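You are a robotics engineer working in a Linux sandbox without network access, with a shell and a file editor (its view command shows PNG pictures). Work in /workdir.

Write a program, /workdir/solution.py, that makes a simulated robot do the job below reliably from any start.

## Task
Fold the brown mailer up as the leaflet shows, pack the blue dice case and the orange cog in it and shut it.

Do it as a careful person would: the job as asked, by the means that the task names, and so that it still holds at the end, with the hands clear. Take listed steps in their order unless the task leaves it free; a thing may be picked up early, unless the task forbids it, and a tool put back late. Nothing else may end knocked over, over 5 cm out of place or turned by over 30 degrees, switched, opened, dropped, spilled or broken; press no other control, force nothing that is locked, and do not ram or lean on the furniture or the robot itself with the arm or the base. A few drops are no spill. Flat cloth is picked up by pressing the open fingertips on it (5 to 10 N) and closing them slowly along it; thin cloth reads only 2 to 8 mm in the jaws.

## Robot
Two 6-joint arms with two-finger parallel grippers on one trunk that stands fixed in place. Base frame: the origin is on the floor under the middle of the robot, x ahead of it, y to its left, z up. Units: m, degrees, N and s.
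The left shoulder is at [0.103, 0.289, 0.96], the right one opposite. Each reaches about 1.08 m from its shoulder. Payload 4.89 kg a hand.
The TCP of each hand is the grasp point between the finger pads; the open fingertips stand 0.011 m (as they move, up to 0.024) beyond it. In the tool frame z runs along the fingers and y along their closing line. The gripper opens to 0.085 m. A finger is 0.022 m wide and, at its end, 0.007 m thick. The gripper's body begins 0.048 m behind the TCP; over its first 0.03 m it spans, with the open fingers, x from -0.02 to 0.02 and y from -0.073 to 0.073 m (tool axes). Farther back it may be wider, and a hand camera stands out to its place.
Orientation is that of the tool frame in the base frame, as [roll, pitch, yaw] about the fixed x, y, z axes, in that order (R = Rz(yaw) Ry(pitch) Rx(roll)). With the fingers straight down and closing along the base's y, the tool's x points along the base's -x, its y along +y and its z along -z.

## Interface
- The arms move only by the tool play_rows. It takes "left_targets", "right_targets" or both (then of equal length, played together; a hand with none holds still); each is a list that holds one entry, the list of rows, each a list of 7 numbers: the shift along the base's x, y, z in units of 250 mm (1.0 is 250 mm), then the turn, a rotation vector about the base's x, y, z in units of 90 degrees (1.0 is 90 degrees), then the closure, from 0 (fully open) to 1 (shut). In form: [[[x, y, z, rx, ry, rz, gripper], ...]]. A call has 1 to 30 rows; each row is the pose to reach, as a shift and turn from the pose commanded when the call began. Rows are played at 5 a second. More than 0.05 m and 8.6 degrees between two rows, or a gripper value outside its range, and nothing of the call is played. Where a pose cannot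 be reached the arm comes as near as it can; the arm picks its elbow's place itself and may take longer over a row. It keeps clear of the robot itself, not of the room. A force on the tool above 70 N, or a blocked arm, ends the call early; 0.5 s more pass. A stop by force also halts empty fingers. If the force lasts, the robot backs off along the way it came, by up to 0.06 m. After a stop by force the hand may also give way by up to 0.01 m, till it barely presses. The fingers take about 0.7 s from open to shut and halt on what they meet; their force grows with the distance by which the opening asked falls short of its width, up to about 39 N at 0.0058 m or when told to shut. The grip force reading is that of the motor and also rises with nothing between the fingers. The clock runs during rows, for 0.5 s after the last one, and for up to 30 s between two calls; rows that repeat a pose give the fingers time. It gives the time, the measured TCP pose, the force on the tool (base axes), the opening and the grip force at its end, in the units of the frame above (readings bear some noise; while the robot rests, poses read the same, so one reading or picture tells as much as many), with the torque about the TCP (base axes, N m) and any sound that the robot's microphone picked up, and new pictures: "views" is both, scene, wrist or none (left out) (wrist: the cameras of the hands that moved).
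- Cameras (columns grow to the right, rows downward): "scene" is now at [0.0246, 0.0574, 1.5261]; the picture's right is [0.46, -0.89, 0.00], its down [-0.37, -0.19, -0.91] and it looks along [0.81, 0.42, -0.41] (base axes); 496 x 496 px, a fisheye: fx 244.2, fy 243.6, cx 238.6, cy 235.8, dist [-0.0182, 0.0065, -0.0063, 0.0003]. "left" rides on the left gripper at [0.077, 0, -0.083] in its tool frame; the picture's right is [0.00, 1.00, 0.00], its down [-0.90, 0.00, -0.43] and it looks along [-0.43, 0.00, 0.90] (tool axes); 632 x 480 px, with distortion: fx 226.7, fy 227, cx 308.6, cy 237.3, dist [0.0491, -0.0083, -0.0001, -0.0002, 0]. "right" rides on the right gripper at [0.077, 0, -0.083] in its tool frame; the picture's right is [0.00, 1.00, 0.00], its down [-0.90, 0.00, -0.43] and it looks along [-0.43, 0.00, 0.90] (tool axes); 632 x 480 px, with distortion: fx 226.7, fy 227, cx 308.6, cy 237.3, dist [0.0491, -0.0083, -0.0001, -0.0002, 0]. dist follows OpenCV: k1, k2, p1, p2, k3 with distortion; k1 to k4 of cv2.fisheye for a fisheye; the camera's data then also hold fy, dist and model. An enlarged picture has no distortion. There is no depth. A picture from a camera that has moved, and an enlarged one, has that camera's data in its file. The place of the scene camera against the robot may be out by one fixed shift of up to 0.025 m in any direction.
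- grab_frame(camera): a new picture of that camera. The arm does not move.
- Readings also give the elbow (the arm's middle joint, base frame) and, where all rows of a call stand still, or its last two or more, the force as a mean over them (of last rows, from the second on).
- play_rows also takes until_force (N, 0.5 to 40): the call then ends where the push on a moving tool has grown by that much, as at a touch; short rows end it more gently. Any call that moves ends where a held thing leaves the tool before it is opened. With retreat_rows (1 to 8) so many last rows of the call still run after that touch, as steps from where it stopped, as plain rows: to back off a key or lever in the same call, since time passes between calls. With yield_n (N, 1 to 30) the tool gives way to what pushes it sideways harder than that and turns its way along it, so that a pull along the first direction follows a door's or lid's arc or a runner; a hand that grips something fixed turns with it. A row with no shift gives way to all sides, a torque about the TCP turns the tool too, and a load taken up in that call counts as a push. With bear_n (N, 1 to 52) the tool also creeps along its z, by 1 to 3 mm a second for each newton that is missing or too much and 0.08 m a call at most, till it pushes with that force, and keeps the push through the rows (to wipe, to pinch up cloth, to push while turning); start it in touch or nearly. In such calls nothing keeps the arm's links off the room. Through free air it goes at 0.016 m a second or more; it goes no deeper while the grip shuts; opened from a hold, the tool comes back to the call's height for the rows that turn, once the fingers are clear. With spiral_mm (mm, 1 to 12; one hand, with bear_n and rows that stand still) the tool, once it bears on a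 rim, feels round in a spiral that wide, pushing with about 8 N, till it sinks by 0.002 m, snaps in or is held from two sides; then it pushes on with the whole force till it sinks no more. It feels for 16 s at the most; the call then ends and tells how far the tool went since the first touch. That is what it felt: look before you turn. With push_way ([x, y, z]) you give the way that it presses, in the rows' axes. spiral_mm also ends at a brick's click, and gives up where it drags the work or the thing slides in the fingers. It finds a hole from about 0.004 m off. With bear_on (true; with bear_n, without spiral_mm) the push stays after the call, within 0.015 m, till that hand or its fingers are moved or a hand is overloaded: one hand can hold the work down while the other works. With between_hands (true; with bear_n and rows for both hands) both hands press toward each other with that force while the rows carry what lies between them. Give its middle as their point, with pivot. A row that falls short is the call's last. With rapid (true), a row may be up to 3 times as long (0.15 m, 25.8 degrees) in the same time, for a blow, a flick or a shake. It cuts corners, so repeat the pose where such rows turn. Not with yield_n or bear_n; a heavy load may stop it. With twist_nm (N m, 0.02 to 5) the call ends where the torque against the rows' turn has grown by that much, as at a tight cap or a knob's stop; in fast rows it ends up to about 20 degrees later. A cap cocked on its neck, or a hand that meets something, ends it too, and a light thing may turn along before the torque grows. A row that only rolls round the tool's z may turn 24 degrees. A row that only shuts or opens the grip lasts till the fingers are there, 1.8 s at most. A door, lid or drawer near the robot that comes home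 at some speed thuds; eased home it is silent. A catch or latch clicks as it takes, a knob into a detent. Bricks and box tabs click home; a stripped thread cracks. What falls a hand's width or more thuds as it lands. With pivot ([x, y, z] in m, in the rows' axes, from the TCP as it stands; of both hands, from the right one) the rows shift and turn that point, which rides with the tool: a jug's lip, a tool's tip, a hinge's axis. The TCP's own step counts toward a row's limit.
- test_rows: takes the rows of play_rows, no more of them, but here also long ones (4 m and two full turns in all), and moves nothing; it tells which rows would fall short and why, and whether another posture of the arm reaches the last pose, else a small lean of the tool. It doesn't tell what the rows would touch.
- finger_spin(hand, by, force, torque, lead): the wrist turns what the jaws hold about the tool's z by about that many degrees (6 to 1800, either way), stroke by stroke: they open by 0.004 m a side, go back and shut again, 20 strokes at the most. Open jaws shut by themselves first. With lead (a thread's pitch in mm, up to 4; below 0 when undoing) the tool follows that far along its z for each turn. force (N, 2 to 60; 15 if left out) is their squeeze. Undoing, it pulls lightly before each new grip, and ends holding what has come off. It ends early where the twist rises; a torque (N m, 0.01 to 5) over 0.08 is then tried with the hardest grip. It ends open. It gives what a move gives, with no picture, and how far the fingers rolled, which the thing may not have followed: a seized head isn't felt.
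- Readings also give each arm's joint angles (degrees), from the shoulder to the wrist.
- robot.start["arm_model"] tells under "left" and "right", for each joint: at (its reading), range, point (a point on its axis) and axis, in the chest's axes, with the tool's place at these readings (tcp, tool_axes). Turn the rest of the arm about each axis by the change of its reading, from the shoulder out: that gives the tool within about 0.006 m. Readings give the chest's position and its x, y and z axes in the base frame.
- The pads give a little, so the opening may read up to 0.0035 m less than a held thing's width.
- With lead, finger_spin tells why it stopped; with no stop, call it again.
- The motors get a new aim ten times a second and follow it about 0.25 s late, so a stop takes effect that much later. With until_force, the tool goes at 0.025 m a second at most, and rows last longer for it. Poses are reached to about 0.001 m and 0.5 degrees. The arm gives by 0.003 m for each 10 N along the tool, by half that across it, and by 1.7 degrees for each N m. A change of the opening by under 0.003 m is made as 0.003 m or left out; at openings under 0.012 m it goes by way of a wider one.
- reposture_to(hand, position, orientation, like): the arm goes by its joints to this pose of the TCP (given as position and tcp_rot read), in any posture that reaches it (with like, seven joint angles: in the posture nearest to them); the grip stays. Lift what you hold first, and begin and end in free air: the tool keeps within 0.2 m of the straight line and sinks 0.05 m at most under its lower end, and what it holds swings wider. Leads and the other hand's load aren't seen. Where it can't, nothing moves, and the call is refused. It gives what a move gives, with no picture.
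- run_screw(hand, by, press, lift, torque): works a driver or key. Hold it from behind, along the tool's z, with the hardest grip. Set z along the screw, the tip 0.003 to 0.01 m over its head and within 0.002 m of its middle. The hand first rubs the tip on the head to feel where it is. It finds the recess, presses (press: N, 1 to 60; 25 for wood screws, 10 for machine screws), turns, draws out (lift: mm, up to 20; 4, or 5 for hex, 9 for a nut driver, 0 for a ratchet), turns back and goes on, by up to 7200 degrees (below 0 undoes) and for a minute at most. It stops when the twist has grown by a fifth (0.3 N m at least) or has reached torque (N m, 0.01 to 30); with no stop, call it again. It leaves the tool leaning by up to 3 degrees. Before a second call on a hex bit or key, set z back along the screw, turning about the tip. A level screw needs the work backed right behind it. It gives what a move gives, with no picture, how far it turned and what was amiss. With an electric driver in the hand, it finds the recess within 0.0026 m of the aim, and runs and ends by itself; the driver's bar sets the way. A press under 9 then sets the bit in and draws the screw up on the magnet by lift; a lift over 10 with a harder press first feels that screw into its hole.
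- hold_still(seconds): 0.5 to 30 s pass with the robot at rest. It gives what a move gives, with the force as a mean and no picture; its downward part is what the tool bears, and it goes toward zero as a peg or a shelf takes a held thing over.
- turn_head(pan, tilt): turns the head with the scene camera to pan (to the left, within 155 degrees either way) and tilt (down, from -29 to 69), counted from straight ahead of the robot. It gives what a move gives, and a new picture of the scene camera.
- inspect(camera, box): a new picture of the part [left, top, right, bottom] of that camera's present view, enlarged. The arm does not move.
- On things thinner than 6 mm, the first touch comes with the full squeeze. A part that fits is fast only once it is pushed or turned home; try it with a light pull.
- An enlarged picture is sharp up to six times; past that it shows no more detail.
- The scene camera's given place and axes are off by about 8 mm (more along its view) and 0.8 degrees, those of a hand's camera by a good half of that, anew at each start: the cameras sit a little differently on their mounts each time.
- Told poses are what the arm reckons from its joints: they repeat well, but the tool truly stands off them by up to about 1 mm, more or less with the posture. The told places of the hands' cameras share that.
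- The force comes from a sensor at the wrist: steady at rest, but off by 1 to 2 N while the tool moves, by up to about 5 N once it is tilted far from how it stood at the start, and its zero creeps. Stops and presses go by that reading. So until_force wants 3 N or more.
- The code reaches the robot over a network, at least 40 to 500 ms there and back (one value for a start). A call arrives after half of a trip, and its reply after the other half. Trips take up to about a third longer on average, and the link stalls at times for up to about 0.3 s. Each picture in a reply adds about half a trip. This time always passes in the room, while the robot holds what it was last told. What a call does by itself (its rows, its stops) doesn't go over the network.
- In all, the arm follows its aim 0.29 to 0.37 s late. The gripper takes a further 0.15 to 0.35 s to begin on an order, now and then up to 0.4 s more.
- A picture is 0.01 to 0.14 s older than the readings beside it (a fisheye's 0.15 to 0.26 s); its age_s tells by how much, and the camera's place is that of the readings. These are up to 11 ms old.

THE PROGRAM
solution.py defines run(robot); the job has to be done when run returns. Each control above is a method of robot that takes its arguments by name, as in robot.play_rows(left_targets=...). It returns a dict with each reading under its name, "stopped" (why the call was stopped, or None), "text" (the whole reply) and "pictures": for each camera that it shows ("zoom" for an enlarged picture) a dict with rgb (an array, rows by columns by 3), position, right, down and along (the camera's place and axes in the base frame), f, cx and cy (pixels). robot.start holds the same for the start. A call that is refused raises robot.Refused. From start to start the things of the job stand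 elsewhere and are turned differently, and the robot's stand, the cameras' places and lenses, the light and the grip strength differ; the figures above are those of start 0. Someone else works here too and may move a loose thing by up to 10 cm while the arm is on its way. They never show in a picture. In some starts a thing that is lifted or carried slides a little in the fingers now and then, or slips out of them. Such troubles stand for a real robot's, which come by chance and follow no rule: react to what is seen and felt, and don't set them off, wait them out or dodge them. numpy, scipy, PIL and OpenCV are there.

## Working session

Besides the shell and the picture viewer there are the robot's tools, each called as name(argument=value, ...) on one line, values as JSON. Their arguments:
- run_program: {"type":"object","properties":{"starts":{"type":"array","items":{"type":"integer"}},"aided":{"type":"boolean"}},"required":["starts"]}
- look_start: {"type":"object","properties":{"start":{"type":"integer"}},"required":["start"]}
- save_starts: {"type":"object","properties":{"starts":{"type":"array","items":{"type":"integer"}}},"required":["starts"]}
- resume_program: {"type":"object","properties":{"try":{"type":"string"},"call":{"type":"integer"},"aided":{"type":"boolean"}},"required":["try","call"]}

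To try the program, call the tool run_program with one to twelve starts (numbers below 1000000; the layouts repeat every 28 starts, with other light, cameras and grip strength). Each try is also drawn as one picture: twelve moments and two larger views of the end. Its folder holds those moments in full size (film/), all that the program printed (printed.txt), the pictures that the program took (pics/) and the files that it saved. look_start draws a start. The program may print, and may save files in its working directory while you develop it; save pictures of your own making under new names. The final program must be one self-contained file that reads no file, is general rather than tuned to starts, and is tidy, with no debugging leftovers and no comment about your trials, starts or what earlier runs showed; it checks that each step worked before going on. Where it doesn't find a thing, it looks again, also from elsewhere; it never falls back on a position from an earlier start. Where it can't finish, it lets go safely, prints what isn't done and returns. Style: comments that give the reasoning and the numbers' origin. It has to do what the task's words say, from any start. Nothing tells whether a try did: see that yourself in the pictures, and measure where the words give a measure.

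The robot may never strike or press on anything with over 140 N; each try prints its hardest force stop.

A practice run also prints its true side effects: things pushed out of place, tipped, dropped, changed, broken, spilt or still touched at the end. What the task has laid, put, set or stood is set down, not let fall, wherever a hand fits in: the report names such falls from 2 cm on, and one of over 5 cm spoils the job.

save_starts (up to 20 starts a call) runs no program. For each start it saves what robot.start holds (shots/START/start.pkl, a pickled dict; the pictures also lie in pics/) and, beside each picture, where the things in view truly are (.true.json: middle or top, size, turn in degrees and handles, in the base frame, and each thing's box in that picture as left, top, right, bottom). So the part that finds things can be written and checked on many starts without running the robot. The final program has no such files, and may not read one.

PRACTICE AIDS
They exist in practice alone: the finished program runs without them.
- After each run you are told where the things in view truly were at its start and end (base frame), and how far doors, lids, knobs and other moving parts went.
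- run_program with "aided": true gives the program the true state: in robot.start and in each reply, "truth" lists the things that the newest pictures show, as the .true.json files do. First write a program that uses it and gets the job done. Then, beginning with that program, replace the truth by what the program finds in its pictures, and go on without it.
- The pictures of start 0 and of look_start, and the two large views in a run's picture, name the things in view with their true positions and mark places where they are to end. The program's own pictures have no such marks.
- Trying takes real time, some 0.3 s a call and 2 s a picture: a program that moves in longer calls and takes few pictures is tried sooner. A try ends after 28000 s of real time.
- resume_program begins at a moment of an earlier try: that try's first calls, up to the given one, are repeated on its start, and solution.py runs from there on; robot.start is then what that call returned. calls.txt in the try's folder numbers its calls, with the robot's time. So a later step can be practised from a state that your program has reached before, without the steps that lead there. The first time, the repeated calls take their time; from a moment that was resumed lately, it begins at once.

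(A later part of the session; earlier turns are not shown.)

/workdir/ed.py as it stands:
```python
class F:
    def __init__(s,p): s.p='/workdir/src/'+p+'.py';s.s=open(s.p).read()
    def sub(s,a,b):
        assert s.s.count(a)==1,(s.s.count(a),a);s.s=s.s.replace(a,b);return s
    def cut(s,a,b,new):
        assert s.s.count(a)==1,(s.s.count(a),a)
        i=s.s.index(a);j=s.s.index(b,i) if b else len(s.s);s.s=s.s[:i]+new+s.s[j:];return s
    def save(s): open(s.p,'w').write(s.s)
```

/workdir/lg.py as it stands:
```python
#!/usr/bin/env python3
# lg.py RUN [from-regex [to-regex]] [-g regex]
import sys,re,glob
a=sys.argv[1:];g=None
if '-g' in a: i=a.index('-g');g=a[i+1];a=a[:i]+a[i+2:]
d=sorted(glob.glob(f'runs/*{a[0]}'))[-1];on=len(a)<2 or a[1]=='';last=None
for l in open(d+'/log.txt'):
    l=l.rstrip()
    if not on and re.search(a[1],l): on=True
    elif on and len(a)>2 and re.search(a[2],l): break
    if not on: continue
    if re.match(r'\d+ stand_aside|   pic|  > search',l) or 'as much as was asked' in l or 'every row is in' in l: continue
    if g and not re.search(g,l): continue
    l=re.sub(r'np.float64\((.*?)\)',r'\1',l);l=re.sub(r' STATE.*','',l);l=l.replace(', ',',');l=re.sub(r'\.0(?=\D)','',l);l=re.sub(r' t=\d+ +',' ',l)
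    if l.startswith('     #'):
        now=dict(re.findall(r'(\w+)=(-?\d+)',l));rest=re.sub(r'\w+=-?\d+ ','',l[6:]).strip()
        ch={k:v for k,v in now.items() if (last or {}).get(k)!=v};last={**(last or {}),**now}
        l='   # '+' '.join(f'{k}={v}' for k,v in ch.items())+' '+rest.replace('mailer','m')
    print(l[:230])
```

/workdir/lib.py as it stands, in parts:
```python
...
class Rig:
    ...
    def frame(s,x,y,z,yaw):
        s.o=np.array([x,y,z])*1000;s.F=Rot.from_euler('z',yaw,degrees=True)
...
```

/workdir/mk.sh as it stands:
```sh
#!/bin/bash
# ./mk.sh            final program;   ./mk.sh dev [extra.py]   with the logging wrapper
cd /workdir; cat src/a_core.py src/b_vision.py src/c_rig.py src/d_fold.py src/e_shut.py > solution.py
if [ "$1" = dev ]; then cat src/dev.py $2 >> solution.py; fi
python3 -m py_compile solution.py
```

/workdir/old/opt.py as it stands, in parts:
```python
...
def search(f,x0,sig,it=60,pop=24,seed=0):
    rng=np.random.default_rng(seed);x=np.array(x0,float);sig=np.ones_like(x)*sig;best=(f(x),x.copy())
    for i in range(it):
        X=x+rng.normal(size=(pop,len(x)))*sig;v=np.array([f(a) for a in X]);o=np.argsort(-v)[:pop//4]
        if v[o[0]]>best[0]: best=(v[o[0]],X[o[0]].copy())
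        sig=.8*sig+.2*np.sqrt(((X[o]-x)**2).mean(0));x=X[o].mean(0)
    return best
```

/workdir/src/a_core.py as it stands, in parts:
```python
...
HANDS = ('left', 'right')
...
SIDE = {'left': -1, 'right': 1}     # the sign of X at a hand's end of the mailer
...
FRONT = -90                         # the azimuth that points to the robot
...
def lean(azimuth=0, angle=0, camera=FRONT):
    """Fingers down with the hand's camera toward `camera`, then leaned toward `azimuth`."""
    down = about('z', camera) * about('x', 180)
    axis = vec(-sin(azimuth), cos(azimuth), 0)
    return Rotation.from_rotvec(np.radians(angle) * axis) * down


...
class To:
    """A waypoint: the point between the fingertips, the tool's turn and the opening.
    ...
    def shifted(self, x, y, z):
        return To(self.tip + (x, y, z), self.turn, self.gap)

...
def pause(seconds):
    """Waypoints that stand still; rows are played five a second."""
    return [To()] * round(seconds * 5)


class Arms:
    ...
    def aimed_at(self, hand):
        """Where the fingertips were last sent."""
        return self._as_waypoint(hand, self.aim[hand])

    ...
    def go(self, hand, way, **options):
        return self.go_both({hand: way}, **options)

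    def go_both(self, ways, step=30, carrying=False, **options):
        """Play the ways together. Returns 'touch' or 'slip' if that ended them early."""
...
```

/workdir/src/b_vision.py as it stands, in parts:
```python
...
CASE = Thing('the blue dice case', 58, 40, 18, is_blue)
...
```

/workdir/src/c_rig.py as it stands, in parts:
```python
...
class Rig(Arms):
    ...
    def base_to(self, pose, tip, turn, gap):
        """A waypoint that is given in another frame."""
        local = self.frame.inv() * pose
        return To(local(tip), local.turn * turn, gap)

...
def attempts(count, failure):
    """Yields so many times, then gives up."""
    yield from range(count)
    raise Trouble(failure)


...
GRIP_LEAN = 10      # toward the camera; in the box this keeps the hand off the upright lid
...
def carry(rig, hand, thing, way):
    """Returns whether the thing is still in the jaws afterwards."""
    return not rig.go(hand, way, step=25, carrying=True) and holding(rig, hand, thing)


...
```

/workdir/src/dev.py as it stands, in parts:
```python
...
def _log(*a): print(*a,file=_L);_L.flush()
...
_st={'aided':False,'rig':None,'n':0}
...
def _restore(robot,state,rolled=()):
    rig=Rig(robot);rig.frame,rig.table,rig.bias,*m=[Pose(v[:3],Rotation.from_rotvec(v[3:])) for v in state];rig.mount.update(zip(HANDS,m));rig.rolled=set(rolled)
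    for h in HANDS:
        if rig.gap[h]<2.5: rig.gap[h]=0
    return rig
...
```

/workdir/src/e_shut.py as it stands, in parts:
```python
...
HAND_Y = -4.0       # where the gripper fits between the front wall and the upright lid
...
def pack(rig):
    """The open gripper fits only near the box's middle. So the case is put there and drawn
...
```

```bash
cd /workdir; ./lg.py 041_start51 '== clear_space' '== square_up' | cut -c1-170 | grep -v "fit_mailer\|locate moved"; echo; ./lg.py 041_start53 '== clear_space' '== start_long' | cut -c1-170 | grep -v "fit_mailer" | head -90
```

```text
== clear_space () after call 18
   #  m[-1,-1,1]/1 case[353,18,9]/-155 cog[-277,-65,8]/160
  > find_thing ('the blue dice case',([462.1,-376.4,740],70.1),[([0.463,-0.377,0.749],70,0)])
  > find_thing ('the orange cog',([846.5,128.7,740],-45.4),[([0.846,0.131,0.748],25,0)])
  > find_thing ('the blue dice case',([462.1,-376.4,740],69.9),[([0.463,-0.377,0.749],70,0)])
24 pick:794 | r [362.3,21.3,74.8] F[-0.6,-0.5,0.3] w85.2
  > find_thing ('the blue dice case',([464.2,-373.5,740],69.9),[([0.463,-0.377,0.749],70,0)])
27 pick:803 | r [349.8,16,37] F[0.5,-0.6,0.6] w85.2
28 pick:804 | r [349.7,16.3,6.9] F[0.1,-0.4,1.1] w85.2
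29 pick:805 | r [350,16.7,7.8] F[0.4,-0.2,2.5] w40.0
   ! ['stopped in row 12 (right hand): the held thing left the tool; the commanded pose is now the measured one']
30 clear_space:851 slip | r [280.4,192.1,19.3] F[-1.3,-0.3,0.3] w31.2
31 let_go:814 | r [282.1,190.6,31.3] F[-1.3,-0.2,0.5] w85.2
32 let_go:815 | r [282.3,190.6,121.8] F[-1.2,-0.6,0.3] w85.2
   #  m[-1,-1,1]/1 case[279,186,9]/138 cog[-278,-65,8]/160
  > find_thing ('the blue dice case',([632.7,-440.9,740],-0.4),[([0.635,-0.442,0.749],3,0)])
  > find_thing ('the orange cog',([846.5,128.7,740],-45.4),[([0.846,0.131,0.748],25,0)])
  > find_thing ('the orange cog',([846.5,128.7,740],-45.4),[([0.846,0.131,0.748],25,0)])
39 pick:794 | l [-269.3,-70.5,75.3] F[-0.1,-0.1,0.3] w85.2
  > find_thing ('the orange cog',([846,129.7,740],33.3),[([0.846,0.131,0.748],25,0)])
42 pick:803 | l [-276.9,-63.9,37.3] F[-0.3,-0.7,0.1] w85.2
43 pick:804 | l [-276.6,-63.8,7.4] F[-0.1,-0.4,0.7] w85.2
44 pick:805 | l [-276.9,-64.8,6.8] F[-0.4,0.1,-0.2] w50.4
   ! ['stopped in row 12 (left hand): the held thing left the tool; the commanded pose is now the measured one']
45 clear_space:851 slip | l [-333.4,-313.7,18.4] F[-0.2,-0.2,0.4] w44.9
46 let_go:814 | l [-332.3,-315.1,29.3] F[-0.1,-0.4,0.3] w84.8
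47 let_go:815 | l [-332.4,-315.3,119.5] F[-0.4,-0.1,0.1] w84.8
   #  m[-1,-1,1]/1 case[279,186,9]/138 cog[-315,-231,8]/161
  > find_thing ('the blue dice case',([632.7,-443,740],-0.4),[([0.635,-0.442,0.749],3,0)])
  > find_thing ('the orange cog',([756.1,271.6,740],-45.4),[([0.754,0.274,0.748],26,0)])
  > find_thing ('the orange cog',([757.2,271.3,740],-90.4),[([0.754,0.274,0.748],26,0)])
54 pick:794 | l [-308.3,-234.7,74.7] F[0.1,-0.4,0.3] w84.8
  > find_thing ('the orange cog',([755.3,273,740],-45.4),[([0.754,0.274,0.748],26,0)])
57 pick:803 | l [-315.4,-229.3,37.4] F[-0.1,-0.7,0.2] w84.8
58 pick:804 | l [-315.3,-229.2,7.1] F[-0.1,-0.1,-0.1] w84.8
59 pick:805 | l [-315.3,-229.5,6.9] F[0.1,-0.1,0.1] w50.4
   ! ['stopped in row 9 (left hand): the held thing left the tool; the commanded pose is now the measured one']
60 clear_space:851 slip | l [-352.2,-401.3,18.8] F[-0.2,-0.2,-0.5] w44.9
61 let_go:814 | l [-351.2,-402.9,29.6] F[0.1,-0.5,-0.5] w84.8
62 let_go:815 | l [-351.1,-402.9,119.8] F[-0.1,-0.5,-0.1] w84.8
   #  m[-1,-1,1]/1 case[279,186,9]/138 cog[-343,-332,8]/160
  > find_thing ('the blue dice case',([632.7,-442,740],-0.4),[([0.635,-0.442,0.749],3,0)])
  > find_thing ('the orange cog',([704.2,361.8,740],89.6),[([0.702,0.365,0.748],25,0)])
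  > find_thing ('the orange cog',([704.2,361.8,740],89.6),[([0.702,0.365,0.748],25,0)])
69 pick:794 | l [-335.7,-335,74.7] F[-0,-0.3,-0.3] w84.8
  > find_thing ('the orange cog',([702.6,363.2,740],-45.4),[([0.702,0.365,0.748],25,0)])
72 pick:803 | l [-342.5,-329.6,36.9] F[-0.3,-0.3,-0.2] w84.8
73 pick:804 | l [-342.7,-330,7] F[0.8,-0.6,0.7] w84.8
74 pick:805 | l [-342.6,-330.4,6.8] F[0.1,-0,0] w50.4
75 clear_space:851 | l [-359,-427.7,19.5] F[0.1,-0.1,0.1] w50.4
76 set_down:825 touch | l [-359.5,-427.4,6.7] F[-0.2,-0.6,0.6] w50.4
77 let_go:814 | l [-358.1,-428.9,17.5] F[0.1,-0.6,0.6] w85.2
78 let_go:815 | l [-358,-429.2,107.2] F[0.1,-0.5,-0.3] w85.2
   #  m[-1,-1,1]/1 case[279,186,9]/138 cog[-359,-429,8]/161
  > find_thing ('the blue dice case',([632.7,-442,740],-0.4),[([0.635,-0.442,0.749],3,0)])
  > find_thing ('the orange cog',([647.2,442.2,740],89.6),[([0.644,0.444,0.748],26,0)])

== clear_space () after call 18
  > locate moved ([0.1,0.1,0],-0)
   #  m[1,1,1]/-1 case[159,302,9]/-161 cog[-77,-316,8]/139
  > find_thing ('the blue dice case',([630.1,-464,740],49),[([0.628,-0.466,0.749],50,0)])
  > find_thing ('the orange cog',([516.8,186.6,740],-44.9),[([0.516,0.186,0.748],-10,0)])
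  > find_thing ('the orange cog',([516.8,186.6,740],-44.9),[([0.516,0.186,0.748],-10,0)])
24 pick:794 | l [-69.2,-321.2,75.2] F[-0.4,-0.6,0.4] w84.8
  > find_thing ('the orange cog',([516.6,188.1,740],49),[([0.516,0.186,0.748],-10,0)])
27 pick:803 | l [-78.7,-317.8,37.2] F[-0.6,-0.7,0.2] w84.8
28 pick:804 | l [-78.3,-317.5,7.1] F[-0.5,-0.8,0.4] w84.8
29 pick:805 | l [-78,-317.8,6.5] F[-0.4,-0.3,-0.5] w50.4
   ! ['stopped in row 7 (left hand): the held thing left the tool; the commanded pose is now the measured one']
30 clear_space:851 slip | l [-167.5,-403.1,19] F[-0,-0.2,-0.1] w45.2
31 let_go:814 | l [-166.2,-404.3,29.7] F[-0.1,-0.2,0] w85.1
32 let_go:815 | l [-166.2,-404.2,120.1] F[-0.4,-0.3,0.1] w85.1
  > locate moved ([-0.2,0.1,0],0)
   #  m[1,1,1]/-1 case[159,302,9]/-161 cog[-133,-368,8]/134
  > find_thing ('the blue dice case',([630.1,-464,740],49),[([0.628,-0.466,0.749],50,0)])
  > find_thing ('the orange cog',([537,258.3,740],90.1),[([0.538,0.259,0.748],-15,0)])
  > find_thing ('the orange cog',([537,258.3,740],90.1),[([0.538,0.259,0.748],-15,0)])
39 pick:794 | l [-122.8,-372.7,75.4] F[-0.6,-0.6,0.6] w85.1
  > find_thing ('the orange cog',([537.9,259.8,740],-68.1),[([0.538,0.259,0.748],-15,0)])
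42 pick:803 | l [-132.9,-368,37] F[-0.4,-0.6,1] w85.1
43 pick:804 | l [-133.2,-369.1,7] F[-0.4,-0.6,0.8] w85.1
44 pick:805 | l [-133.1,-369,6.7] F[-0.8,-0.5,-0.4] w50.8
45 clear_space:851 | l [-272.2,-501.5,18.5] F[-0.1,-0.4,0] w50.8
46 set_down:825 touch | l [-272.6,-501.7,6.1] F[-0.6,-0.4,1.4] w50.8
47 let_go:814 | l [-270.9,-502.7,16.8] F[-0.4,-0.6,0.5] w85.1
48 let_go:815 | l [-270.7,-502.9,106.5] F[-0.6,-0.3,-0.2] w85.1
  > locate moved ([0,0,0],-0)
   #  m[1,1,1]/-1 case[159,302,9]/-161 cog[-272,-501,8]/135
  > find_thing ('the blue dice case',([630,-463.8,740],49.5),[([0.628,-0.466,0.749],50,0)])
  > find_thing ('the orange cog',([588.1,444.5,740],-89.9),[([0.59,0.445,0.748],-14,0)])
== square_up () after call 52
54 hover:925 | l [-158,-79.1,60.4] F[-0.6,-0,0.5] w0 | r [158.6,79.3,60.6] F[0.6,0.3,0.2] w0.0
  > locate moved ([-0.1,0.1,0],-0)
   #  m[1,0,1]/-1 case[159,302,9]/-161 cog[-272,-502,8]/135
56 slide_blank:897 | l [-158.4,-79.4,8.9] F[-0.1,-0.1,0.4] w0 | r [158.7,79.3,9.4] F[0.5,0.2,0.6] w0.0
57 slide_blank:900 touch | l [-158.7,-79.5,-0.8] F[-0.3,0.1,1.6] w0.0
58 slide_blank:900 touch | r [158.8,79.4,-0] F[0.3,0.4,0.7] w0.0
59 slide_blank:910 | l [-158.7,-79.5,-0.8] F[-0.2,0,3.3] w0 | r [158.8,79.3,-0] F[0.6,0.1,2.7] w0.0
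60 slide_blank:910 | l [-148.4,-79.3,-0.7] F[-2,-0.2,2.7] w0 | r [148.3,79.5,0.1] F[2.3,0.6,3.2] w0.0
61 slide_blank:910 | l [-146.5,-68.1,-0.6] F[-2.3,-3.4,3.8] w0 | r [146.6,67.3,0.1] F[2,2.3,3] w0.0
62 slide_blank:913 touch | l [-114,-253.3,-0.6] F[-0.3,-0.2,0.7] w0 | r [134.8,-50.5,0.3] F[-0.6,1,3.4] w0.0
63 slide_blank:919 | l [-150.4,-70.9,0.8] F[-0.2,0.2,0] w0 | r [151.1,70,0.7] F[0.6,0.2,-0.3] w0.0
64 slide_blank:920 | l [-153.7,-74,60.6] F[0.1,-0.2,-0.4] w0 | r [154.1,74.2,60] F[0.3,-0.1,-0.4] w0.0
  > locate moved ([-0.5,0.1,0],-3.1)
   #  m[1,-0,2]/-0 case[261,400,9]/-175 cog[-362,-266,8]/121
68 hover:925 | l [-158.7,-79.4,60.3] F[-0.4,0.1,0.2] w0 | r [158.3,79.6,60.3] F[-0.5,0.5,0.4] w0.0
  > locate moved ([0,0,0],-0)
   #  m[1,-0,2]/-0 case[260,400,9]/-175 cog[-362,-266,8]/121
70 slide_blank:897 | l [-158.4,-79.6,9.3] F[-0.5,0.2,0.1] w0 | r [158.6,79.1,9.3] F[0.6,-0,0.4] w0.0
71 slide_blank:900 touch | l [-158.6,-79.1,-0.2] F[-0.3,0.3,1.6] w0.0
72 slide_blank:900 touch | r [158.8,79,0.6] F[-0.6,0.1,1.5] w0.0
73 slide_blank:910 | l [-158.6,-79.1,-0.2] F[-0.1,-0.1,3.2] w0 | r [158.7,79,0.6] F[-0.1,0.1,3.8] w0.0
74 slide_blank:910 | l [-147.6,-79.2,0.1] F[-2.6,0.1,2.4] w0 | r [148.6,79.3,0.4] F[2.4,-0.7,2.6] w0.0
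75 slide_blank:910 | l [-146.2,-67.7,0.1] F[-2,-3.2,3.8] w0 | r [146.4,68,0.4] F[0.8,3,3.5] w0.0
76 slide_blank:913 touch | l [-138.8,-80.8,0] F[-0,-0.3,0.3] w0 | r [140.9,78.1,0.6] F[0,0.3,-0.3] w0.0
77 slide_blank:919 | l [-150.6,-71.1,1.7] F[-0.8,0.4,0.1] w0 | r [151.1,71.1,1.3] F[0.3,-0.1,0.1] w0.0
78 slide_blank:920 | l [-154.5,-74,60.8] F[-0.5,-0.1,-0.1] w0 | r [153.6,74.5,60.8] F[-0.2,-0.1,-0.3] w0.0
  > locate moved ([-0.7,0.7,0],-3.5)
   #  m[0,0,2]/-0 case[312,362,9]/177 cog[-395,-214,8]/113
82 hover:925 | l [-159,-79.2,60.8] F[-0.5,0,0.5] w0 | r [158.5,79.8,60.5] F[0.1,0.1,0.5] w0.0
  > locate moved ([0.2,0.2,0],-0)
   #  m[0,0,2]/-0 case[311,362,9]/177 cog[-395,-215,8]/113
84 slide_blank:897 | l [-158.8,-79.9,8.9] F[-0.4,-0.1,0.7] w0 | r [158.2,79.6,9.3] F[0.1,0.2,-0.3] w0.0
85 slide_blank:900 touch | l [-159.3,-79.4,-0.4] F[-0.2,0.1,1] w0.0
86 slide_blank:900 touch | r [158.1,79.5,0.4] F[-0.3,0.4,0.5] w0.0
87 slide_blank:910 | l [-159.3,-79.3,-0.4] F[-0.4,-0.4,3.1] w0 | r [158.1,79.5,0.3] F[0.2,0,2.4] w0.0
88 slide_blank:910 | l [-148.1,-79.3,-0.4] F[-2,-0,2.9] w0 | r [147.6,79.4,0.3] F[1.3,-0.7,2.9] w0.0
89 slide_blank:910 | l [-147,-67.5,-0.3] F[-1.2,-3.5,4.2] w0 | r [146.3,67.5,0.2] F[1.4,2.9,3.5] w0.0
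90 slide_blank:913 touch | l [-142.4,-76,-0.3] F[0.3,-0.5,1.1] w0 | r [143.9,72.9,0.3] F[-0.5,0.2,0.5] w0.0
91 slide_blank:919 | l [-151.5,-70.3,1.8] F[-0.8,1,0.4] w0 | r [150.5,70.9,1.6] F[-0.3,-0.4,-0.1] w0.0
92 slide_blank:920 | l [-153.9,-74.6,60.4] F[-0.2,-0.2,-0.2] w0 | r [154,74.2,60.4] F[0.1,0.2,-0.3] w0.0
  > locate moved ([-1.1,0.4,0],-3.6)
   #  m[0,0,2]/-1 case[338,339,9]/172 cog[-410,-183,8]/108
96 hover:925 | l [-158.8,-79,60.5] F[-0.3,-0.2,0.6] w0 | r [158.5,79.7,60.5] F[-0.3,-0.4,0.4] w0.0
  > locate moved ([-0.2,0.2,0],-0)
   #  m[0,-0,2]/-0 case[338,339,9]/173 cog[-409,-183,8]/109
98 slide_blank:897 | l [-158.8,-79.1,9.4] F[-0.5,0.3,0.3] w0 | r [158.8,79.3,9.4] F[-0.1,0.5,0.3] w0.0
99 slide_blank:900 touch | l [-158.7,-79.3,-0.3] F[-0.5,0.2,1.7] w0.0
100 slide_blank:900 touch | r [158.7,79.5,0.3] F[0,0.1,0.6] w0.0
101 slide_blank:910 | l [-158.7,-79.3,-0.3] F[-0.2,-0,3.2] w0 | r [158.7,79.4,0.3] F[0.5,-0,3] w0.0
102 slide_blank:910 | l [-148.3,-79.4,-0.4] F[-1.9,0.4,3] w0 | r [148.5,78.4,0.4] F[2.6,-0.6,3.9] w0.0
103 slide_blank:910 | l [-146.6,-67,-0.1] F[-2.1,-2.8,3.6] w0 | r [146.7,68,0.4] F[1.4,2.5,3.7] w0.0
104 slide_blank:913 touch | l [-133.8,-88.3,-0.1] F[0.6,-1.4,2.5] w0 | r [137.8,84,0.4] F[-0,0.2,0.3] w0.0
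105 slide_blank:919 | l [-151.1,-70.4,1.6] F[-0.2,1.1,1.1] w0 | r [150.3,70.8,1.8] F[0.2,-0.6,0.5] w0.0
106 slide_blank:920 | l [-153.5,-74.4,60.5] F[0.1,0.1,-0.4] w0 | r [153.5,73.5,60.4] F[-0,0.1,0] w0.0
  > locate moved ([-0.8,1.1,0],-3.1)
   #  m[1,1,2]/0 case[393,273,9]/162 cog[-437,-104,8]/98
```

```bash
cd /workdir; ./chk.py 040 | cut -c1-250; ./chk.py 037 | cut -c1-250; grep -c "slide_blank:913 t=[0-9]* touch" runs/041_*/log.txt; diff <(sed -n '/^def slide_blank/,/^def hover/p' old/src_040/c_rig.py) <(sed -n '/^def slide_blank/,/^def hover/p' src/c_rig.py); ./lg.py 041_start53 '== square_up' '== start_long' -g 'slide_blank:913|locate moved|calibrate' | cut -c1-170; grep -B1 "slide_blank:913 t=[0-9]* touch" runs/041_start53/log.txt | cut -c1-400
```

```text
040_start40 maxF (39, 'set_long_walls') things 21 cal 2 | 66 square_up moved -15,14/-10
040_start41 maxF (37, 'set_long_walls') things 21 cal 2 | 
040_start42 maxF (39, 'set_long_walls') things 21 cal 2 | 67 square_up moved 9,2/4
040_start43 maxF (38, 'set_long_walls') things 17 cal 2 | 66 square_up moved -9,-0/-4
040_start45 maxF (39, 'set_long_walls') things 10 cal 2 | 66 square_up moved -11,1/-6; 253 fold_side nofit; 255 fold_side nofit
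040_start46 maxF (36, 'set_long_walls') things 17 cal 2 | 
040_start47 maxF (39, 'set_long_walls') things 22 cal 2 | 66 square_up moved 7,7/-2
040_start48 maxF (39, 'set_long_walls') things 21 cal 2 | 
040_start49 maxF (39, 'set_long_walls') things 17 cal 2 | 
040_start8 maxF (39, 'set_long_walls') things 21 cal 2 | 66 square_up moved 17,-8/9
037_start1 maxF (37, 'set_long_walls') things 19 cal 2 | 
037_start10 maxF (39, 'set_long_walls') things 19 cal 2 | 
037_start11 maxF (39, 'set_long_walls') things 15 cal 2 | 
037_start2 maxF (39, 'set_long_walls') things 19 cal 2 | 
037_start3 maxF (39, 'set_long_walls') things 19 cal 2 | 
037_start4 maxF (39, 'set_long_walls') things 21 cal 2 | 
037_start6 maxF (38, 'set_long_walls') things 21 cal 2 | 
037_start7 maxF (39, 'set_long_walls') things 19 cal 2 | 
037_start8 maxF (5, 'slide_blank') things 10 cal 1 | 60    ! ['stopped in row 20 (left hand): the force on the tool passed its limit at 70 N (the 
037_start9 maxF (39, 'set_long_walls') things 19 cal 2 | 
runs/041_start50/log.txt:0
runs/041_start51/log.txt:0
runs/041_start52/log.txt:0
runs/041_start53/log.txt:4
runs/041_start54/log.txt:0
runs/041_start55/log.txt:0
runs/041_start56/log.txt:0
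runs/041_start61/log.txt:0
runs/041_start72/log.txt:0
runs/041_start73/log.txt:0
16,17c16,17
<     # The tips run just clear of the table: their rubber would dig in if it dragged, and any
<     # higher they could ride up on the card. One of them may be out past the table's edge.
---
>     # The tips brush the table, so that they can't ride up on the card. One that is out
>     # past the table's edge stays just above it.
19,20c19
<     floor = {hand: min(touch.get(hand, table), table + 1.5) for hand in HANDS}
<     depth = {hand: floor[hand] + 0.3 for hand in HANDS}
---
>     depth = {hand: min(touch.get(hand, np.inf), table + 1.3) - 0.8 for hand in HANDS}
24a24
>     # Rubber that is dragged can dig in. The move then ends where it has got to.
29c29
<     rig.table.origin[2] += np.mean(list(floor.values()))
---
>     rig.table.origin[2] += np.mean([min(z, table + 1.3) for z in touch.values()])
31c31
<     both(5, dict.fromkeys(HANDS, 1.5))
---
>     both(5, dict.fromkeys(HANDS, 1))
  > locate moved ([-0.1,0.1,0],-0)
62 slide_blank:913 touch | l [-114,-253.3,-0.6] F[-0.3,-0.2,0.7] w0 | r [134.8,-50.5,0.3] F[-0.6,1,3.4] w0.0
  > locate moved ([-0.5,0.1,0],-3.1)
  > locate moved ([0,0,0],-0)
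76 slide_blank:913 touch | l [-138.8,-80.8,0] F[-0,-0.3,0.3] w0 | r [140.9,78.1,0.6] F[0,0.3,-0.3] w0.0
  > locate moved ([-0.7,0.7,0],-3.5)
  > locate moved ([0.2,0.2,0],-0)
90 slide_blank:913 touch | l [-142.4,-76,-0.3] F[0.3,-0.5,1.1] w0 | r [143.9,72.9,0.3] F[-0.5,0.2,0.5] w0.0
  > locate moved ([-1.1,0.4,0],-3.6)
  > locate moved ([-0.2,0.2,0],-0)
104 slide_blank:913 touch | l [-133.8,-88.3,-0.1] F[0.6,-1.4,2.5] w0 | r [137.8,84,0.4] F[-0,0.2,0.3] w0.0
  > locate moved ([-0.8,1.1,0],-3.1)
  > locate moved ([0.2,0,0],-0)
118 slide_blank:913 | l [-109.2,-122.7,-0.3] F[-6,-2.3,3.9] w0 | r [113.5,112.9,0.4] F[5.5,3.6,1.9] w0.0
  > locate moved ([-0.2,0.5,0],-1)
  > calibrate (True,([518.4,1.4,739.8],-90.9),([361.7,0,739.8],-89.8),[([-0.9,-2.6,2.5],[0.06,0.07,0.29]),([4.4,3.8,2.8],[-0.68,0.4,-0.29])])
   ! ["stopped in row 17 (right hand): the force on the tool changed by as much as was asked; the commanded pose now lies on the row's line, as far along as the tool got"]
62 slide_blank:913 t=99 touch | l [-114.0, -253.3, -0.6] F[-0.3, -0.2, 0.7] w0.0 | r [134.8, -50.5, 0.3] F[-0.6, 1.0, 3.4] w0.0
--
   ! ["stopped in row 5 (right hand): the force on the tool changed by as much as was asked; the commanded pose now lies on the row's line, as far along as the tool got"]
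76 slide_blank:913 t=118 touch | l [-138.8, -80.8, 0.0] F[-0.0, -0.3, 0.3] w0.0 | r [140.9, 78.1, 0.6] F[0.0, 0.3, -0.3] w0.0
--
   ! ["stopped in row 4 (right hand): the force on the tool changed by as much as was asked; the commanded pose now lies on the row's line, as far along as the tool got"]
90 slide_blank:913 t=138 touch | l [-142.4, -76.0, -0.3] F[0.3, -0.5, 1.1] w0.0 | r [143.9, 72.9, 0.3] F[-0.5, 0.2, 0.5] w0.0
--
   ! ["stopped in row 6 (right hand): the force on the tool changed by as much as was asked; the commanded pose now lies on the row's line, as far along as the tool got"]
104 slide_blank:913 t=157 touch | l [-133.8, -88.3, -0.1] F[0.6, -1.4, 2.5] w0.0 | r [137.8, 84.0, 0.4] F[-0.0, 0.2, 0.3] w0.0
```

```bash
cd /workdir; cat > /tmp/e.py <<'EOF'
from ed import F
f=F('c_rig')
f.sub("""        self.rolled = set()         # the ends whose side wall is locked
""","""        self.rolled = set()         # the ends whose side wall is locked
        self.skim = -0.8            # the height over the table at which fingertips are dragged
""")
f.sub("table + 1.3) - 0.8 for hand in HANDS}","table + 1.3) + rig.skim for hand in HANDS}")
f.cut("    # Rubber that is dragged can dig in.","    middle = rig.frame(np.mean","""    ways = {hand: [rig.base_to(pose, grip[hand].tip, grip[hand].turn, 0) for pose in path]
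            for hand in HANDS}
    if rig.go_both(ways, step=14, until_force=15):
        rig.skim = 0.3      # the rubber has dug in; from now on it runs just clear
""")
f.sub("attempts(7, 'the blank could not be turned')","attempts(10, 'the blank could not be turned')")
f.sub("attempts(5, 'the blank could not be slid to the edge')","attempts(7, 'the blank could not be slid to the edge')")
f.sub("attempts(8, 'no room could be made for the folding')","attempts(14, 'no room could be made for the folding')")
f.save()
F('e_shut').sub("attempts(5, f'{thing.name} could not be put in')","attempts(8, f'{thing.name} could not be put in')").save()
EOF
PYTHONPATH=. python3 /tmp/e.py; grep "== pack" runs/041_start5[0126]/log.txt; ./lg.py 041_start50 '== pack' '== shut' | cut -c1-150 | grep -v "fit_mailer\|locate moved" | head -70
```

```text
runs/041_start50/log.txt:== pack () after call 270 STATE [[579.75, -2.99, 739.81, 0.0, 0.0, -1.613106], [460.53, 0.0, 739.81, 0.0, 0.0, -1.575639], [20.96, 8.59, -5.69, 0.017922, -0.005298, 0.007083], [-1.78, 6.49, 4.02, -0.002845, 0.002013, -0.007123], [-4.09, -2.59, -1.8, -0.003912, 0.007365, 0.007123]]
runs/041_start51/log.txt:== pack () after call 299 STATE [[536.26, -3.65, 739.11, 0.0, 0.0, -1.616949], [411.44, 0.0, 739.11, 0.0, 0.0, -1.577261], [-3.33, 3.32, 10.47, 0.003499, -0.000597, 0.00438], [-1.04, -0.57, 3.15, -0.001358, 0.001537, -0.004827], [4.32, -3.5, -3.55, -0.008483, -0.001673, 0.00481]]
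runs/041_start52/log.txt:== pack () after call 281 STATE [[583.66, 1.06, 738.96, 0.0, 0.0, -1.591737], [460.76, 0.0, 738.96, 0.0, 0.0, -1.568671], [0.93, -17.32, -2.56, -0.00956, -0.00065, -0.000835], [2.85, 1.05, -7.08, 0.006378, 0.003533, 0.005483], [-4.97, 2.79, 3.78, -0.005443, 0.010423, -0.005459]]
runs/041_start56/log.txt:== pack () after call 269 STATE [[680.69, -2.54, 739.56, 0.0, 0.0, -1.606092], [560.76, 0.0, 739.56, 0.0, 0.0, -1.574449], [6.4, -10.27, -2.27, -0.006639, -0.007262, 0.00448], [-6.91, 0.86, 3.94, 0.001778, 0.000597, -0.000575], [4.46, -5.38, -5.05, -0.000765, -0.005695, 0.000598]]
== pack () after call 270
   #  m[1,-1,1]/0 case[405,253,9]/-154 cog[-448,102,8]/55
  > find_thing ('the blue dice case',([813.5,-411.5,739.8],-63.7),[([0.815,-0.413,0.749],114,0)])
  > find_thing ('the blue dice case',([813.3,-411.1,739.8],-63.7),[([0.815,-0.413,0.749],114,0)])
275 pick:794 | r [393.3,247.3,75] F[-0.3,-0.6,0.9] w85.2
  > find_thing ('the blue dice case',([815.1,-410.6,739.8],-66.3),[([0.815,-0.413,0.749],114,0)])
278 pick:803 | r [401.8,253.1,37.1] F[-0.1,-0.8,1] w85.2
279 pick:804 | r [401.6,253.8,6.4] F[-0.3,-0.8,0.6] w85.2
280 pick:805 | r [402.1,253.2,6.9] F[-0.6,-0.8,0.6] w39.9
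281 lower_into:1364 | r [210.4,-3.9,21.9] F[0,-0.1,-0.1] w39.9
   # BW=89 FW=90 LIW=93 LWT=86 RBE=90 RFE=90 RIW=92 ROW=90 RWT=87 m[1,-1,1]/-0 case[210,-2,25]/-90 cog[-448,103,8]/55
283 lower_into:1368 | r [0.2,-3.7,87.4] F[0.1,-0.3,-0.2] w39.9
  > find_thing ('the blue dice case',([567.3,1.9,820.8],-2),[([0.574,0,0.83],178,0)])
286 lower_into:1376 | r [-0.1,0.7,35] F[0,-0.4,0] w39.9
287 set_down:825 touch | r [-0.2,1.4,9.7] F[-0.2,-0.7,0.9] w39.9
288 let_go:814 | r [-0.2,1,11.3] F[-0.1,-0.6,0.5] w45.9
289 let_go:815 | r [-0,0.3,111.9] F[-0.5,-0.9,0.1] w45.9
290 look_inside:1340 | r [-60.3,-11.8,125.2] F[-0.1,0.2,0.1] w0.0
  > find_thing ('the blue dice case',([577.4,1.2,742.8],-2),[([0.579,0,0.752],178,0)])
293 stow:1416 | r [-0.6,1.6,61] F[-0.1,-0.5,0.7] w0.0
294 stow:1417 touch | r [-0.6,1.5,22.7] F[-0.4,-0.7,0.5] w0.0
295 stow:1418 | r [47.2,0.2,22.8] F[-2.2,-0.1,5.2] w0.0
296 stow:1420 | r [47.3,0.1,110.1] F[-0.5,-0.2,0] w0.0
   #  m[1,-1,1]/-0 case[48,2,12]/-91 cog[-448,103,8]/55
299 look_inside:1340 | r [-59.3,-11.2,125.4] F[-0.2,-0.3,-0.2] w0.0
  > find_thing ('the blue dice case',([574.4,-45.9,742.8],-2),[([0.576,-0.048,0.752],177,0)])
   #  m[1,-1,1]/-0 case[48,2,12]/-91 cog[-448,103,8]/55
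  > find_thing ('the orange cog',([695.7,443.5,739.8],-26.8),[([0.694,0.444,0.748],-37,0)])
  > find_thing ('the orange cog',([695.4,443.6,739.8],89.7),[([0.694,0.444,0.748],-37,0)])
307 pick:794 | l [-446.7,93.1,74] F[0.1,0.5,0.6] w85.2
  > find_thing ('the orange cog',([692.9,443.2,739.8],48.5),[([0.694,0.444,0.748],-37,0)])
310 pick:803 | l [-447,100.9,36.5] F[0.3,0.5,1.2] w85.2
311 pick:804 | l [-447.1,100.8,6.5] F[0.3,0.7,0.7] w85.2
312 pick:805 | l [-446.8,101.6,6.8] F[0.2,0.5,0.5] w50.7
313 lower_into:1364 | l [-209.7,-4,22.3] F[-0.3,0.5,0.1] w50.7
   # LBE=90 LFE=90 LOW=90 m[1,-1,1]/0 case[48,2,12]/-91 cog[-209,-2,24]/53
315 lower_into:1368 | l [-16.9,-4,87.6] F[-0.3,0.4,0.2] w50.7
  > find_thing ('the orange cog',([571.7,16.5,820.8],-92.1),[([0.574,0.017,0.83],-39,0)])
318 lower_into:1376 | l [-17.3,-3,35.7] F[0.4,0.4,0.4] w50.7
319 set_down:825 touch | l [-17,-2.5,9.9] F[0.2,0.5,1] w50.7
320 let_go:814 | l [-17.1,-3.8,12] F[0.2,0.6,0.6] w57.6
321 let_go:815 | l [-16.9,-3.6,111.9] F[-0,0.6,0.1] w57.6
322 look_inside:1340 | l [60.2,-11.8,125.2] F[-0.7,0.4,0] w0.0
  > find_thing ('the orange cog',([574,19.6,742.8],-5.5),[([0.574,0.017,0.751],-39,0)])
```

```bash
cd /workdir; python3 - <<'EOF'
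import re,json
rows=[]
for s,drops in ((50,[[125,-4,88],None,[45,-4,88]]),(51,[[88,-4,88],None,[100,-4,88]]),(56,[[50,-4,88],[112,-4,88]])):
    l=[l for l in open(f'runs/041_start{s}/log.txt') if l.startswith('== pack')][0]
    n=int(re.search(r'call (\d+)',l).group(1));st=json.loads(l.split('STATE')[1])
    t=float([c for c in open(f'runs/041_start{s}/calls.txt') if c.startswith(f'{n} ')][0].split()[1])
    rows.append((t,st,drops));print(s,n,t)
open('/tmp/x4.py','w').write('''

def experiment(robot):
    t,st,drops=min(%r,key=lambda r:abs(r[0]-robot.start['time_s']))
    rig=_restore(robot,st,HANDS);_st['rig']=rig;_st['aided']=True
    real=globals()['lower_into']
    def fake(rig,hand,thing,x):
        d=drops.pop(0) if drops else None
        if d is None: return real(rig,hand,thing,x)
        side=SIDE[hand]
        sgn=side if thing is CASE or d[0]>60 else -side
        carry(rig,hand,thing,[rig.aimed_at(hand).shifted(0,0,15),To((side*210,HAND_Y,22),lean(FRONT,GRIP_LEAN)),To((side*170,HAND_Y,88)),To((sgn*d[0],d[1],d[2]))])
        rig.go(hand,[To(gap=thing.width+8)]+pause(1)+[To(gap=thing.width-6)]+pause(0.6));_log('DROPPED',thing.name,d)
    globals()['lower_into']=fake
    pack(rig)
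'''%rows)
EOF
./mk.sh dev /tmp/x4.py
```

```text
50 270 478.6
51 299 488.2
56 269 478.5
```

resume_program(try="041_start50", call=270, aided=true)

```text
start 50: the program ran to its end; ended at 709 s after 137 calls; force stops 0; side effects: pm cog was dropped, not set down; orange cog was let fall 7 cm into its place; picture: runs/045_start50/film.png
truly, at the start (base frame, m): brown mailer middle [0.777, -0.156, 0.741], turned 46.0 degrees; blue dice case middle [0.815, -0.413, 0.749], turned 114.0 degrees; brown mailer inside top [0.774, -0.153, 0.743], turned 46.0 degrees; orange cog middle [0.533, 0.111, 0.748], turned -37.0 degrees; brown mailer left inner wall middle [0.643, -0.297, 0.741], turned to 0.0 degrees (shut 90.0, open 0.0); brown mailer left wall top middle [0.667, -0.272, 0.741], turned to 0.0 degrees (shut 90.0, open 0.0); brown mailer left outer wall middle [0.691, -0.247, 0.741], turned to -0.0 degrees (shut 90.0, open 0.0); brown mailer left front ear middle [0.76, -0.297, 0.741], turned to -0.0 degrees (shut 90.0, open 0.0); brown mailer tuck flap middle [0.596, 0.016, 0.741], turned to -0.0 degrees (shut 90.0, open 0.0); brown mailer left back ear middle [0.638, -0.181, 0.741], turned to 0.0 degrees (shut 90.0, open 0.0); brown mailer right lid wing middle [0.727, 0.037, 0.741], turned to 0.0 degrees (shut 90.0, open 0.0); brown mailer lid middle [0.654, -0.039, 0.741], turned to -0.0 degrees (shut 90.0, open 0.0); brown mailer front wall middle [0.839, -0.215, 0.741], turned to 0.0 degrees (shut 90.0, open 0.0); brown mailer left lid wing middle [0.582, -0.116, 0.741], turned to 0.0 degrees (shut 90.0, open 0.0); brown mailer back wall middle [0.715, -0.097, 0.741], turned to -0.0 degrees (shut 90.0, open 0.0); brown mailer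 right back ear middle [0.795, -0.016, 0.741], turned to 0.0 degrees (shut 90.0, open 0.0)
truly, at the end (base frame, m): brown mailer middle [0.567, -0.122, 0.741], turned -92.0 degrees; blue dice case middle [0.567, -0.169, 0.752], turned 178.0 degrees; brown mailer inside top [0.571, -0.122, 0.743], turned -92.0 degrees; orange cog middle [0.562, -0.123, 0.76], turned -47.0 degrees; brown mailer right lid wing middle [0.618, -0.229, 0.857], turned to 0.0 degrees (shut 90.0, open 0.0); brown mailer right wall top middle [0.563, -0.212, 0.805], turned to 87.4 degrees (shut 90.0, open 0.0); brown mailer right front ear middle [0.533, -0.21, 0.772], turned to 89.5 degrees (shut 90.0, open 0.0); brown mailer right outer wall middle [0.563, -0.215, 0.773], turned to 89.6 degrees (shut 90.0, open 0.0); brown mailer right inner wall middle [0.563, -0.208, 0.774], turned to 92.0 degrees (shut 90.0, open 0.0); brown mailer tuck flap middle [0.623, -0.124, 0.937], turned to 0.9 degrees (shut 90.0, open 0.0); brown mailer right back ear middle [0.594, -0.213, 0.772], turned to 89.5 degrees (shut 90.0, open 0.0); brown mailer lid middle [0.622, -0.124, 0.857], turned to -0.1 degrees (shut 90.0, open 0.0); brown mailer front wall middle [0.513, -0.119, 0.773], turned to 90.1 degrees (shut 90.0, open 0.0)
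truly, parts that move: brown mailer left inner wall turns from 90 (shut) to 0 (open) degrees: 0 at the start, 0 to 103.7 on the way, 92.9 at the end; brown mailer left wall top turns from 90 (shut) to 0 (open) degrees: 0 at the start, -0.5 to 94.2 on the way, 86.5 at the end; brown mailer left outer wall turns from 90 (shut) to 0 (open) degrees: -0 at the start, -0 to 90.4 on the way, 89.6 at the end; brown mailer left front ear turns from 90 (shut) to 0 (open) degrees: -0 at the start, -74.5 to 161.5 on the way, 89.5 at the end; brown mailer tuck flap turns from 90 (shut) to 0 (open) degrees: -0 at the start, -0 to 2.8 on the way, 0.9 at the end; brown mailer left back ear turns from 90 (shut) to 0 (open) degrees: 0 at the start, -77.9 to 161.9 on the way, 89.5 at the end; brown mailer right lid wing turns from 90 (shut) to 0 (open) degrees: 0 at the start, 0 to 0 on the way, 0 at the end; brown mailer lid turns from 90 (shut) to 0 (open) degrees: -0 at the start, -2.1 to 11 on the way, -0.1 at the end
,a,'after call',_st['n'],'STATE',json.dumps([[*_r(p.origin,2),*_r(p.turn.as_rotvec(),6)] for p in(rig.frame,rig.table,rig.bias,*rig.mount.values())]));return f(rig,*a,**k)
                                                                                                                                                                                ~^^^^^^^^^^^^
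  File "solution.py", line 1467, in pack
    hand, pose = put_in(rig, COG, -side * 17)
                 ~~~~~~^^^^^^^^^^^^^^^^^^^^^^
  File "solution.py", line 1419, in put_in
    hand, _ = pick(rig, thing)
              ~~~~^^^^^^^^^^^^
  File "solution.py", line 788, in pick
    for _ in attempts(5, f'{thing.name} could not be picked up'):
             ~~~~~~~~^^^^^^^^^^^^^^^^^^^^^^^^^^^^^^^^^^^^^^^^^^^
  File "solution.py", line 666, in attempts
    raise Trouble(failure)
<run_path>.Trouble: the orange cog could not be picked up
```

resume_program(try="041_start51", call=299, aided=true)

```text
start 51: the program ran to its end; ended at 555 s after 42 calls; force stops 0; side effects: pm dice was dropped, not set down; blue dice case was let fall 7 cm into its place; picture: runs/046_start51/film.png
truly, at the start (base frame, m): brown mailer middle [0.698, -0.111, 0.741], turned -134.0 degrees; blue dice case middle [0.463, -0.377, 0.749], turned 70.0 degrees; brown mailer inside top [0.701, -0.114, 0.743], turned -134.0 degrees; orange cog middle [0.846, 0.131, 0.748], turned 25.0 degrees; brown mailer right lid wing middle [0.746, -0.305, 0.741], turned to 0.0 degrees (shut 90.0, open 0.0); brown mailer right back ear middle [0.679, -0.251, 0.741], turned to 0.0 degrees (shut 90.0, open 0.0); brown mailer right inner wall middle [0.563, -0.25, 0.741], turned to 0.0 degrees (shut 90.0, open 0.0); brown mailer left front ear middle [0.717, 0.029, 0.741], turned to -0.0 degrees (shut 90.0, open 0.0); brown mailer right wall top middle [0.587, -0.226, 0.741], turned to 0.0 degrees (shut 90.0, open 0.0); brown mailer front wall middle [0.637, -0.052, 0.741], turned to 0.0 degrees (shut 90.0, open 0.0); brown mailer right outer wall middle [0.611, -0.201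, 0.741], turned to -0.0 degrees (shut 90.0, open 0.0); brown mailer lid middle [0.819, -0.229, 0.741], turned to -0.0 degrees (shut 90.0, open 0.0); brown mailer tuck flap middle [0.877, -0.285, 0.741], turned to -0.0 degrees (shut 90.0, open 0.0); brown mailer back wall middle [0.759, -0.171, 0.741], turned to -0.0 degrees (shut 90.0, open 0.0); brown mailer right front ear middle [0.558, -0.134, 0.741], turned to -0.0 degrees (shut 90.0, open 0.0)
truly, at the end (base frame, m): brown mailer middle [0.53, -0.001, 0.741], turned -91.0 degrees; blue dice case middle [0.532, -0.048, 0.752], turned -7.0 degrees; brown mailer inside top [0.534, -0.001, 0.743], turned -91.0 degrees; orange cog middle [0.529, 0.016, 0.751], turned 25.0 degrees; brown mailer right lid wing middle [0.582, -0.107, 0.857], turned to 0.0 degrees (shut 90.0, open 0.0); brown mailer left lid wing middle [0.587, 0.103, 0.857], turned to 0.0 degrees (shut 90.0, open 0.0)
truly, parts that move: brown mailer right lid wing turns from 90 (shut) to 0 (open) degrees: 0 at the start, 0 to 0 on the way, 0 at the end; brown mailer right back ear turns from 90 (shut) to 0 (open) degrees: 0 at the start, -77.8 to 166 on the way, 89.5 at the end; brown mailer right inner wall turns from 90 (shut) to 0 (open) degrees: 0 at the start, 0 to 99.3 on the way, 94.7 at the end; brown mailer left front ear turns from 90 (shut) to 0 (open) degrees: -0 at the start, -75.2 to 160.5 on the way, 89.5 at the end; brown mailer right wall top turns from 90 (shut) to 0 (open) degrees: 0 at the start, 0 to 98.2 on the way, 84.6 at the end; brown mailer front wall turns from 90 (shut) to 0 (open) degrees: 0 at the start, -2.7 to 161.8 on the way, 89.8 at the end; brown mailer right outer wall turns from 90 (shut) to 0 (open)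 degrees: -0 at the start, -0 to 90.4 on the way, 89.6 at the end; brown mailer lid turns from 90 (shut) to 0 (open) degrees: -0 at the start, -2.2 to 11.3 on the way, 0.4 at the end
```

resume_program(try="041_start56", call=269, aided=true)

```text
start 56: the program ran to its end; ended at 600 s after 68 calls; force stops 0; side effects: pm dice was dropped, not set down; blue dice case was let fall 8 cm into its place; picture: runs/047_start56/film.png
truly, at the start (base frame, m): brown mailer middle [0.766, 0.132, 0.741], turned 18.0 degrees; blue dice case middle [0.874, -0.245, 0.749], turned -152.0 degrees; brown mailer inside top [0.765, 0.136, 0.743], turned 18.0 degrees; orange cog middle [0.847, 0.447, 0.748], turned 31.0 degrees; brown mailer left lid wing middle [0.614, 0.262, 0.741], turned to 0.0 degrees (shut 90.0, open 0.0); brown mailer tuck flap middle [0.69, 0.37, 0.741], turned to -0.0 degrees (shut 90.0, open 0.0); brown mailer left back ear middle [0.632, 0.178, 0.741], turned to 0.0 degrees (shut 90.0, open 0.0); brown mailer lid middle [0.715, 0.293, 0.741], turned to -0.0 degrees (shut 90.0, open 0.0); brown mailer back wall middle [0.74, 0.214, 0.741], turned to -0.0 degrees (shut 90.0, open 0.0); brown mailer left inner wall middle [0.581, 0.073, 0.741], turned to 0.0 degrees (shut 90.0, open 0.0); brown mailer left wall top middle [0.614, 0.084, 0.741], turned to -0.0 degrees (shut 90.0, open 0.0); brown mailer left outer wall middle [0.647, 0.094, 0.741], turned to -0.0 degrees (shut 90.0, open 0.0)
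truly, at the end (base frame, m): brown mailer middle [0.675, -0.044, 0.741], turned -92.0 degrees; blue dice case middle [0.67, -0.095, 0.752], turned 178.0 degrees; brown mailer inside top [0.679, -0.044, 0.743], turned -92.0 degrees; orange cog middle [0.675, -0.028, 0.751], turned -24.0 degrees
truly, parts that move: brown mailer left lid wing turns from 90 (shut) to 0 (open) degrees: 0 at the start, 0 to 0 on the way, 0 at the end; brown mailer tuck flap turns from 90 (shut) to 0 (open) degrees: -0 at the start, -0 to 2.8 on the way, 0.9 at the end; brown mailer left back ear turns from 90 (shut) to 0 (open) degrees: 0 at the start, -77.7 to 164 on the way, 89.5 at the end; brown mailer lid turns from 90 (shut) to 0 (open) degrees: -0 at the start, -2.1 to 11.1 on the way, 0.1 at the end; brown mailer back wall turns from 90 (shut) to 0 (open) degrees: -0 at the start, -0.3 to 162.3 on the way, 89.5 at the end; brown mailer left inner wall turns from 90 (shut) to 0 (open) degrees: 0 at the start, 0 to 100.3 on the way, 93.4 at the end; brown mailer left wall top turns from 90 (shut) to 0 (open) degrees: -0 at the start, -0.5 to 97.7 on the way, 85.9 at the end; brown mailer left outer wall turns from 90 (shut) to 0 (open) degrees: -0 at the start, -0 to 90.4 on the way, 89.6 at the end
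```

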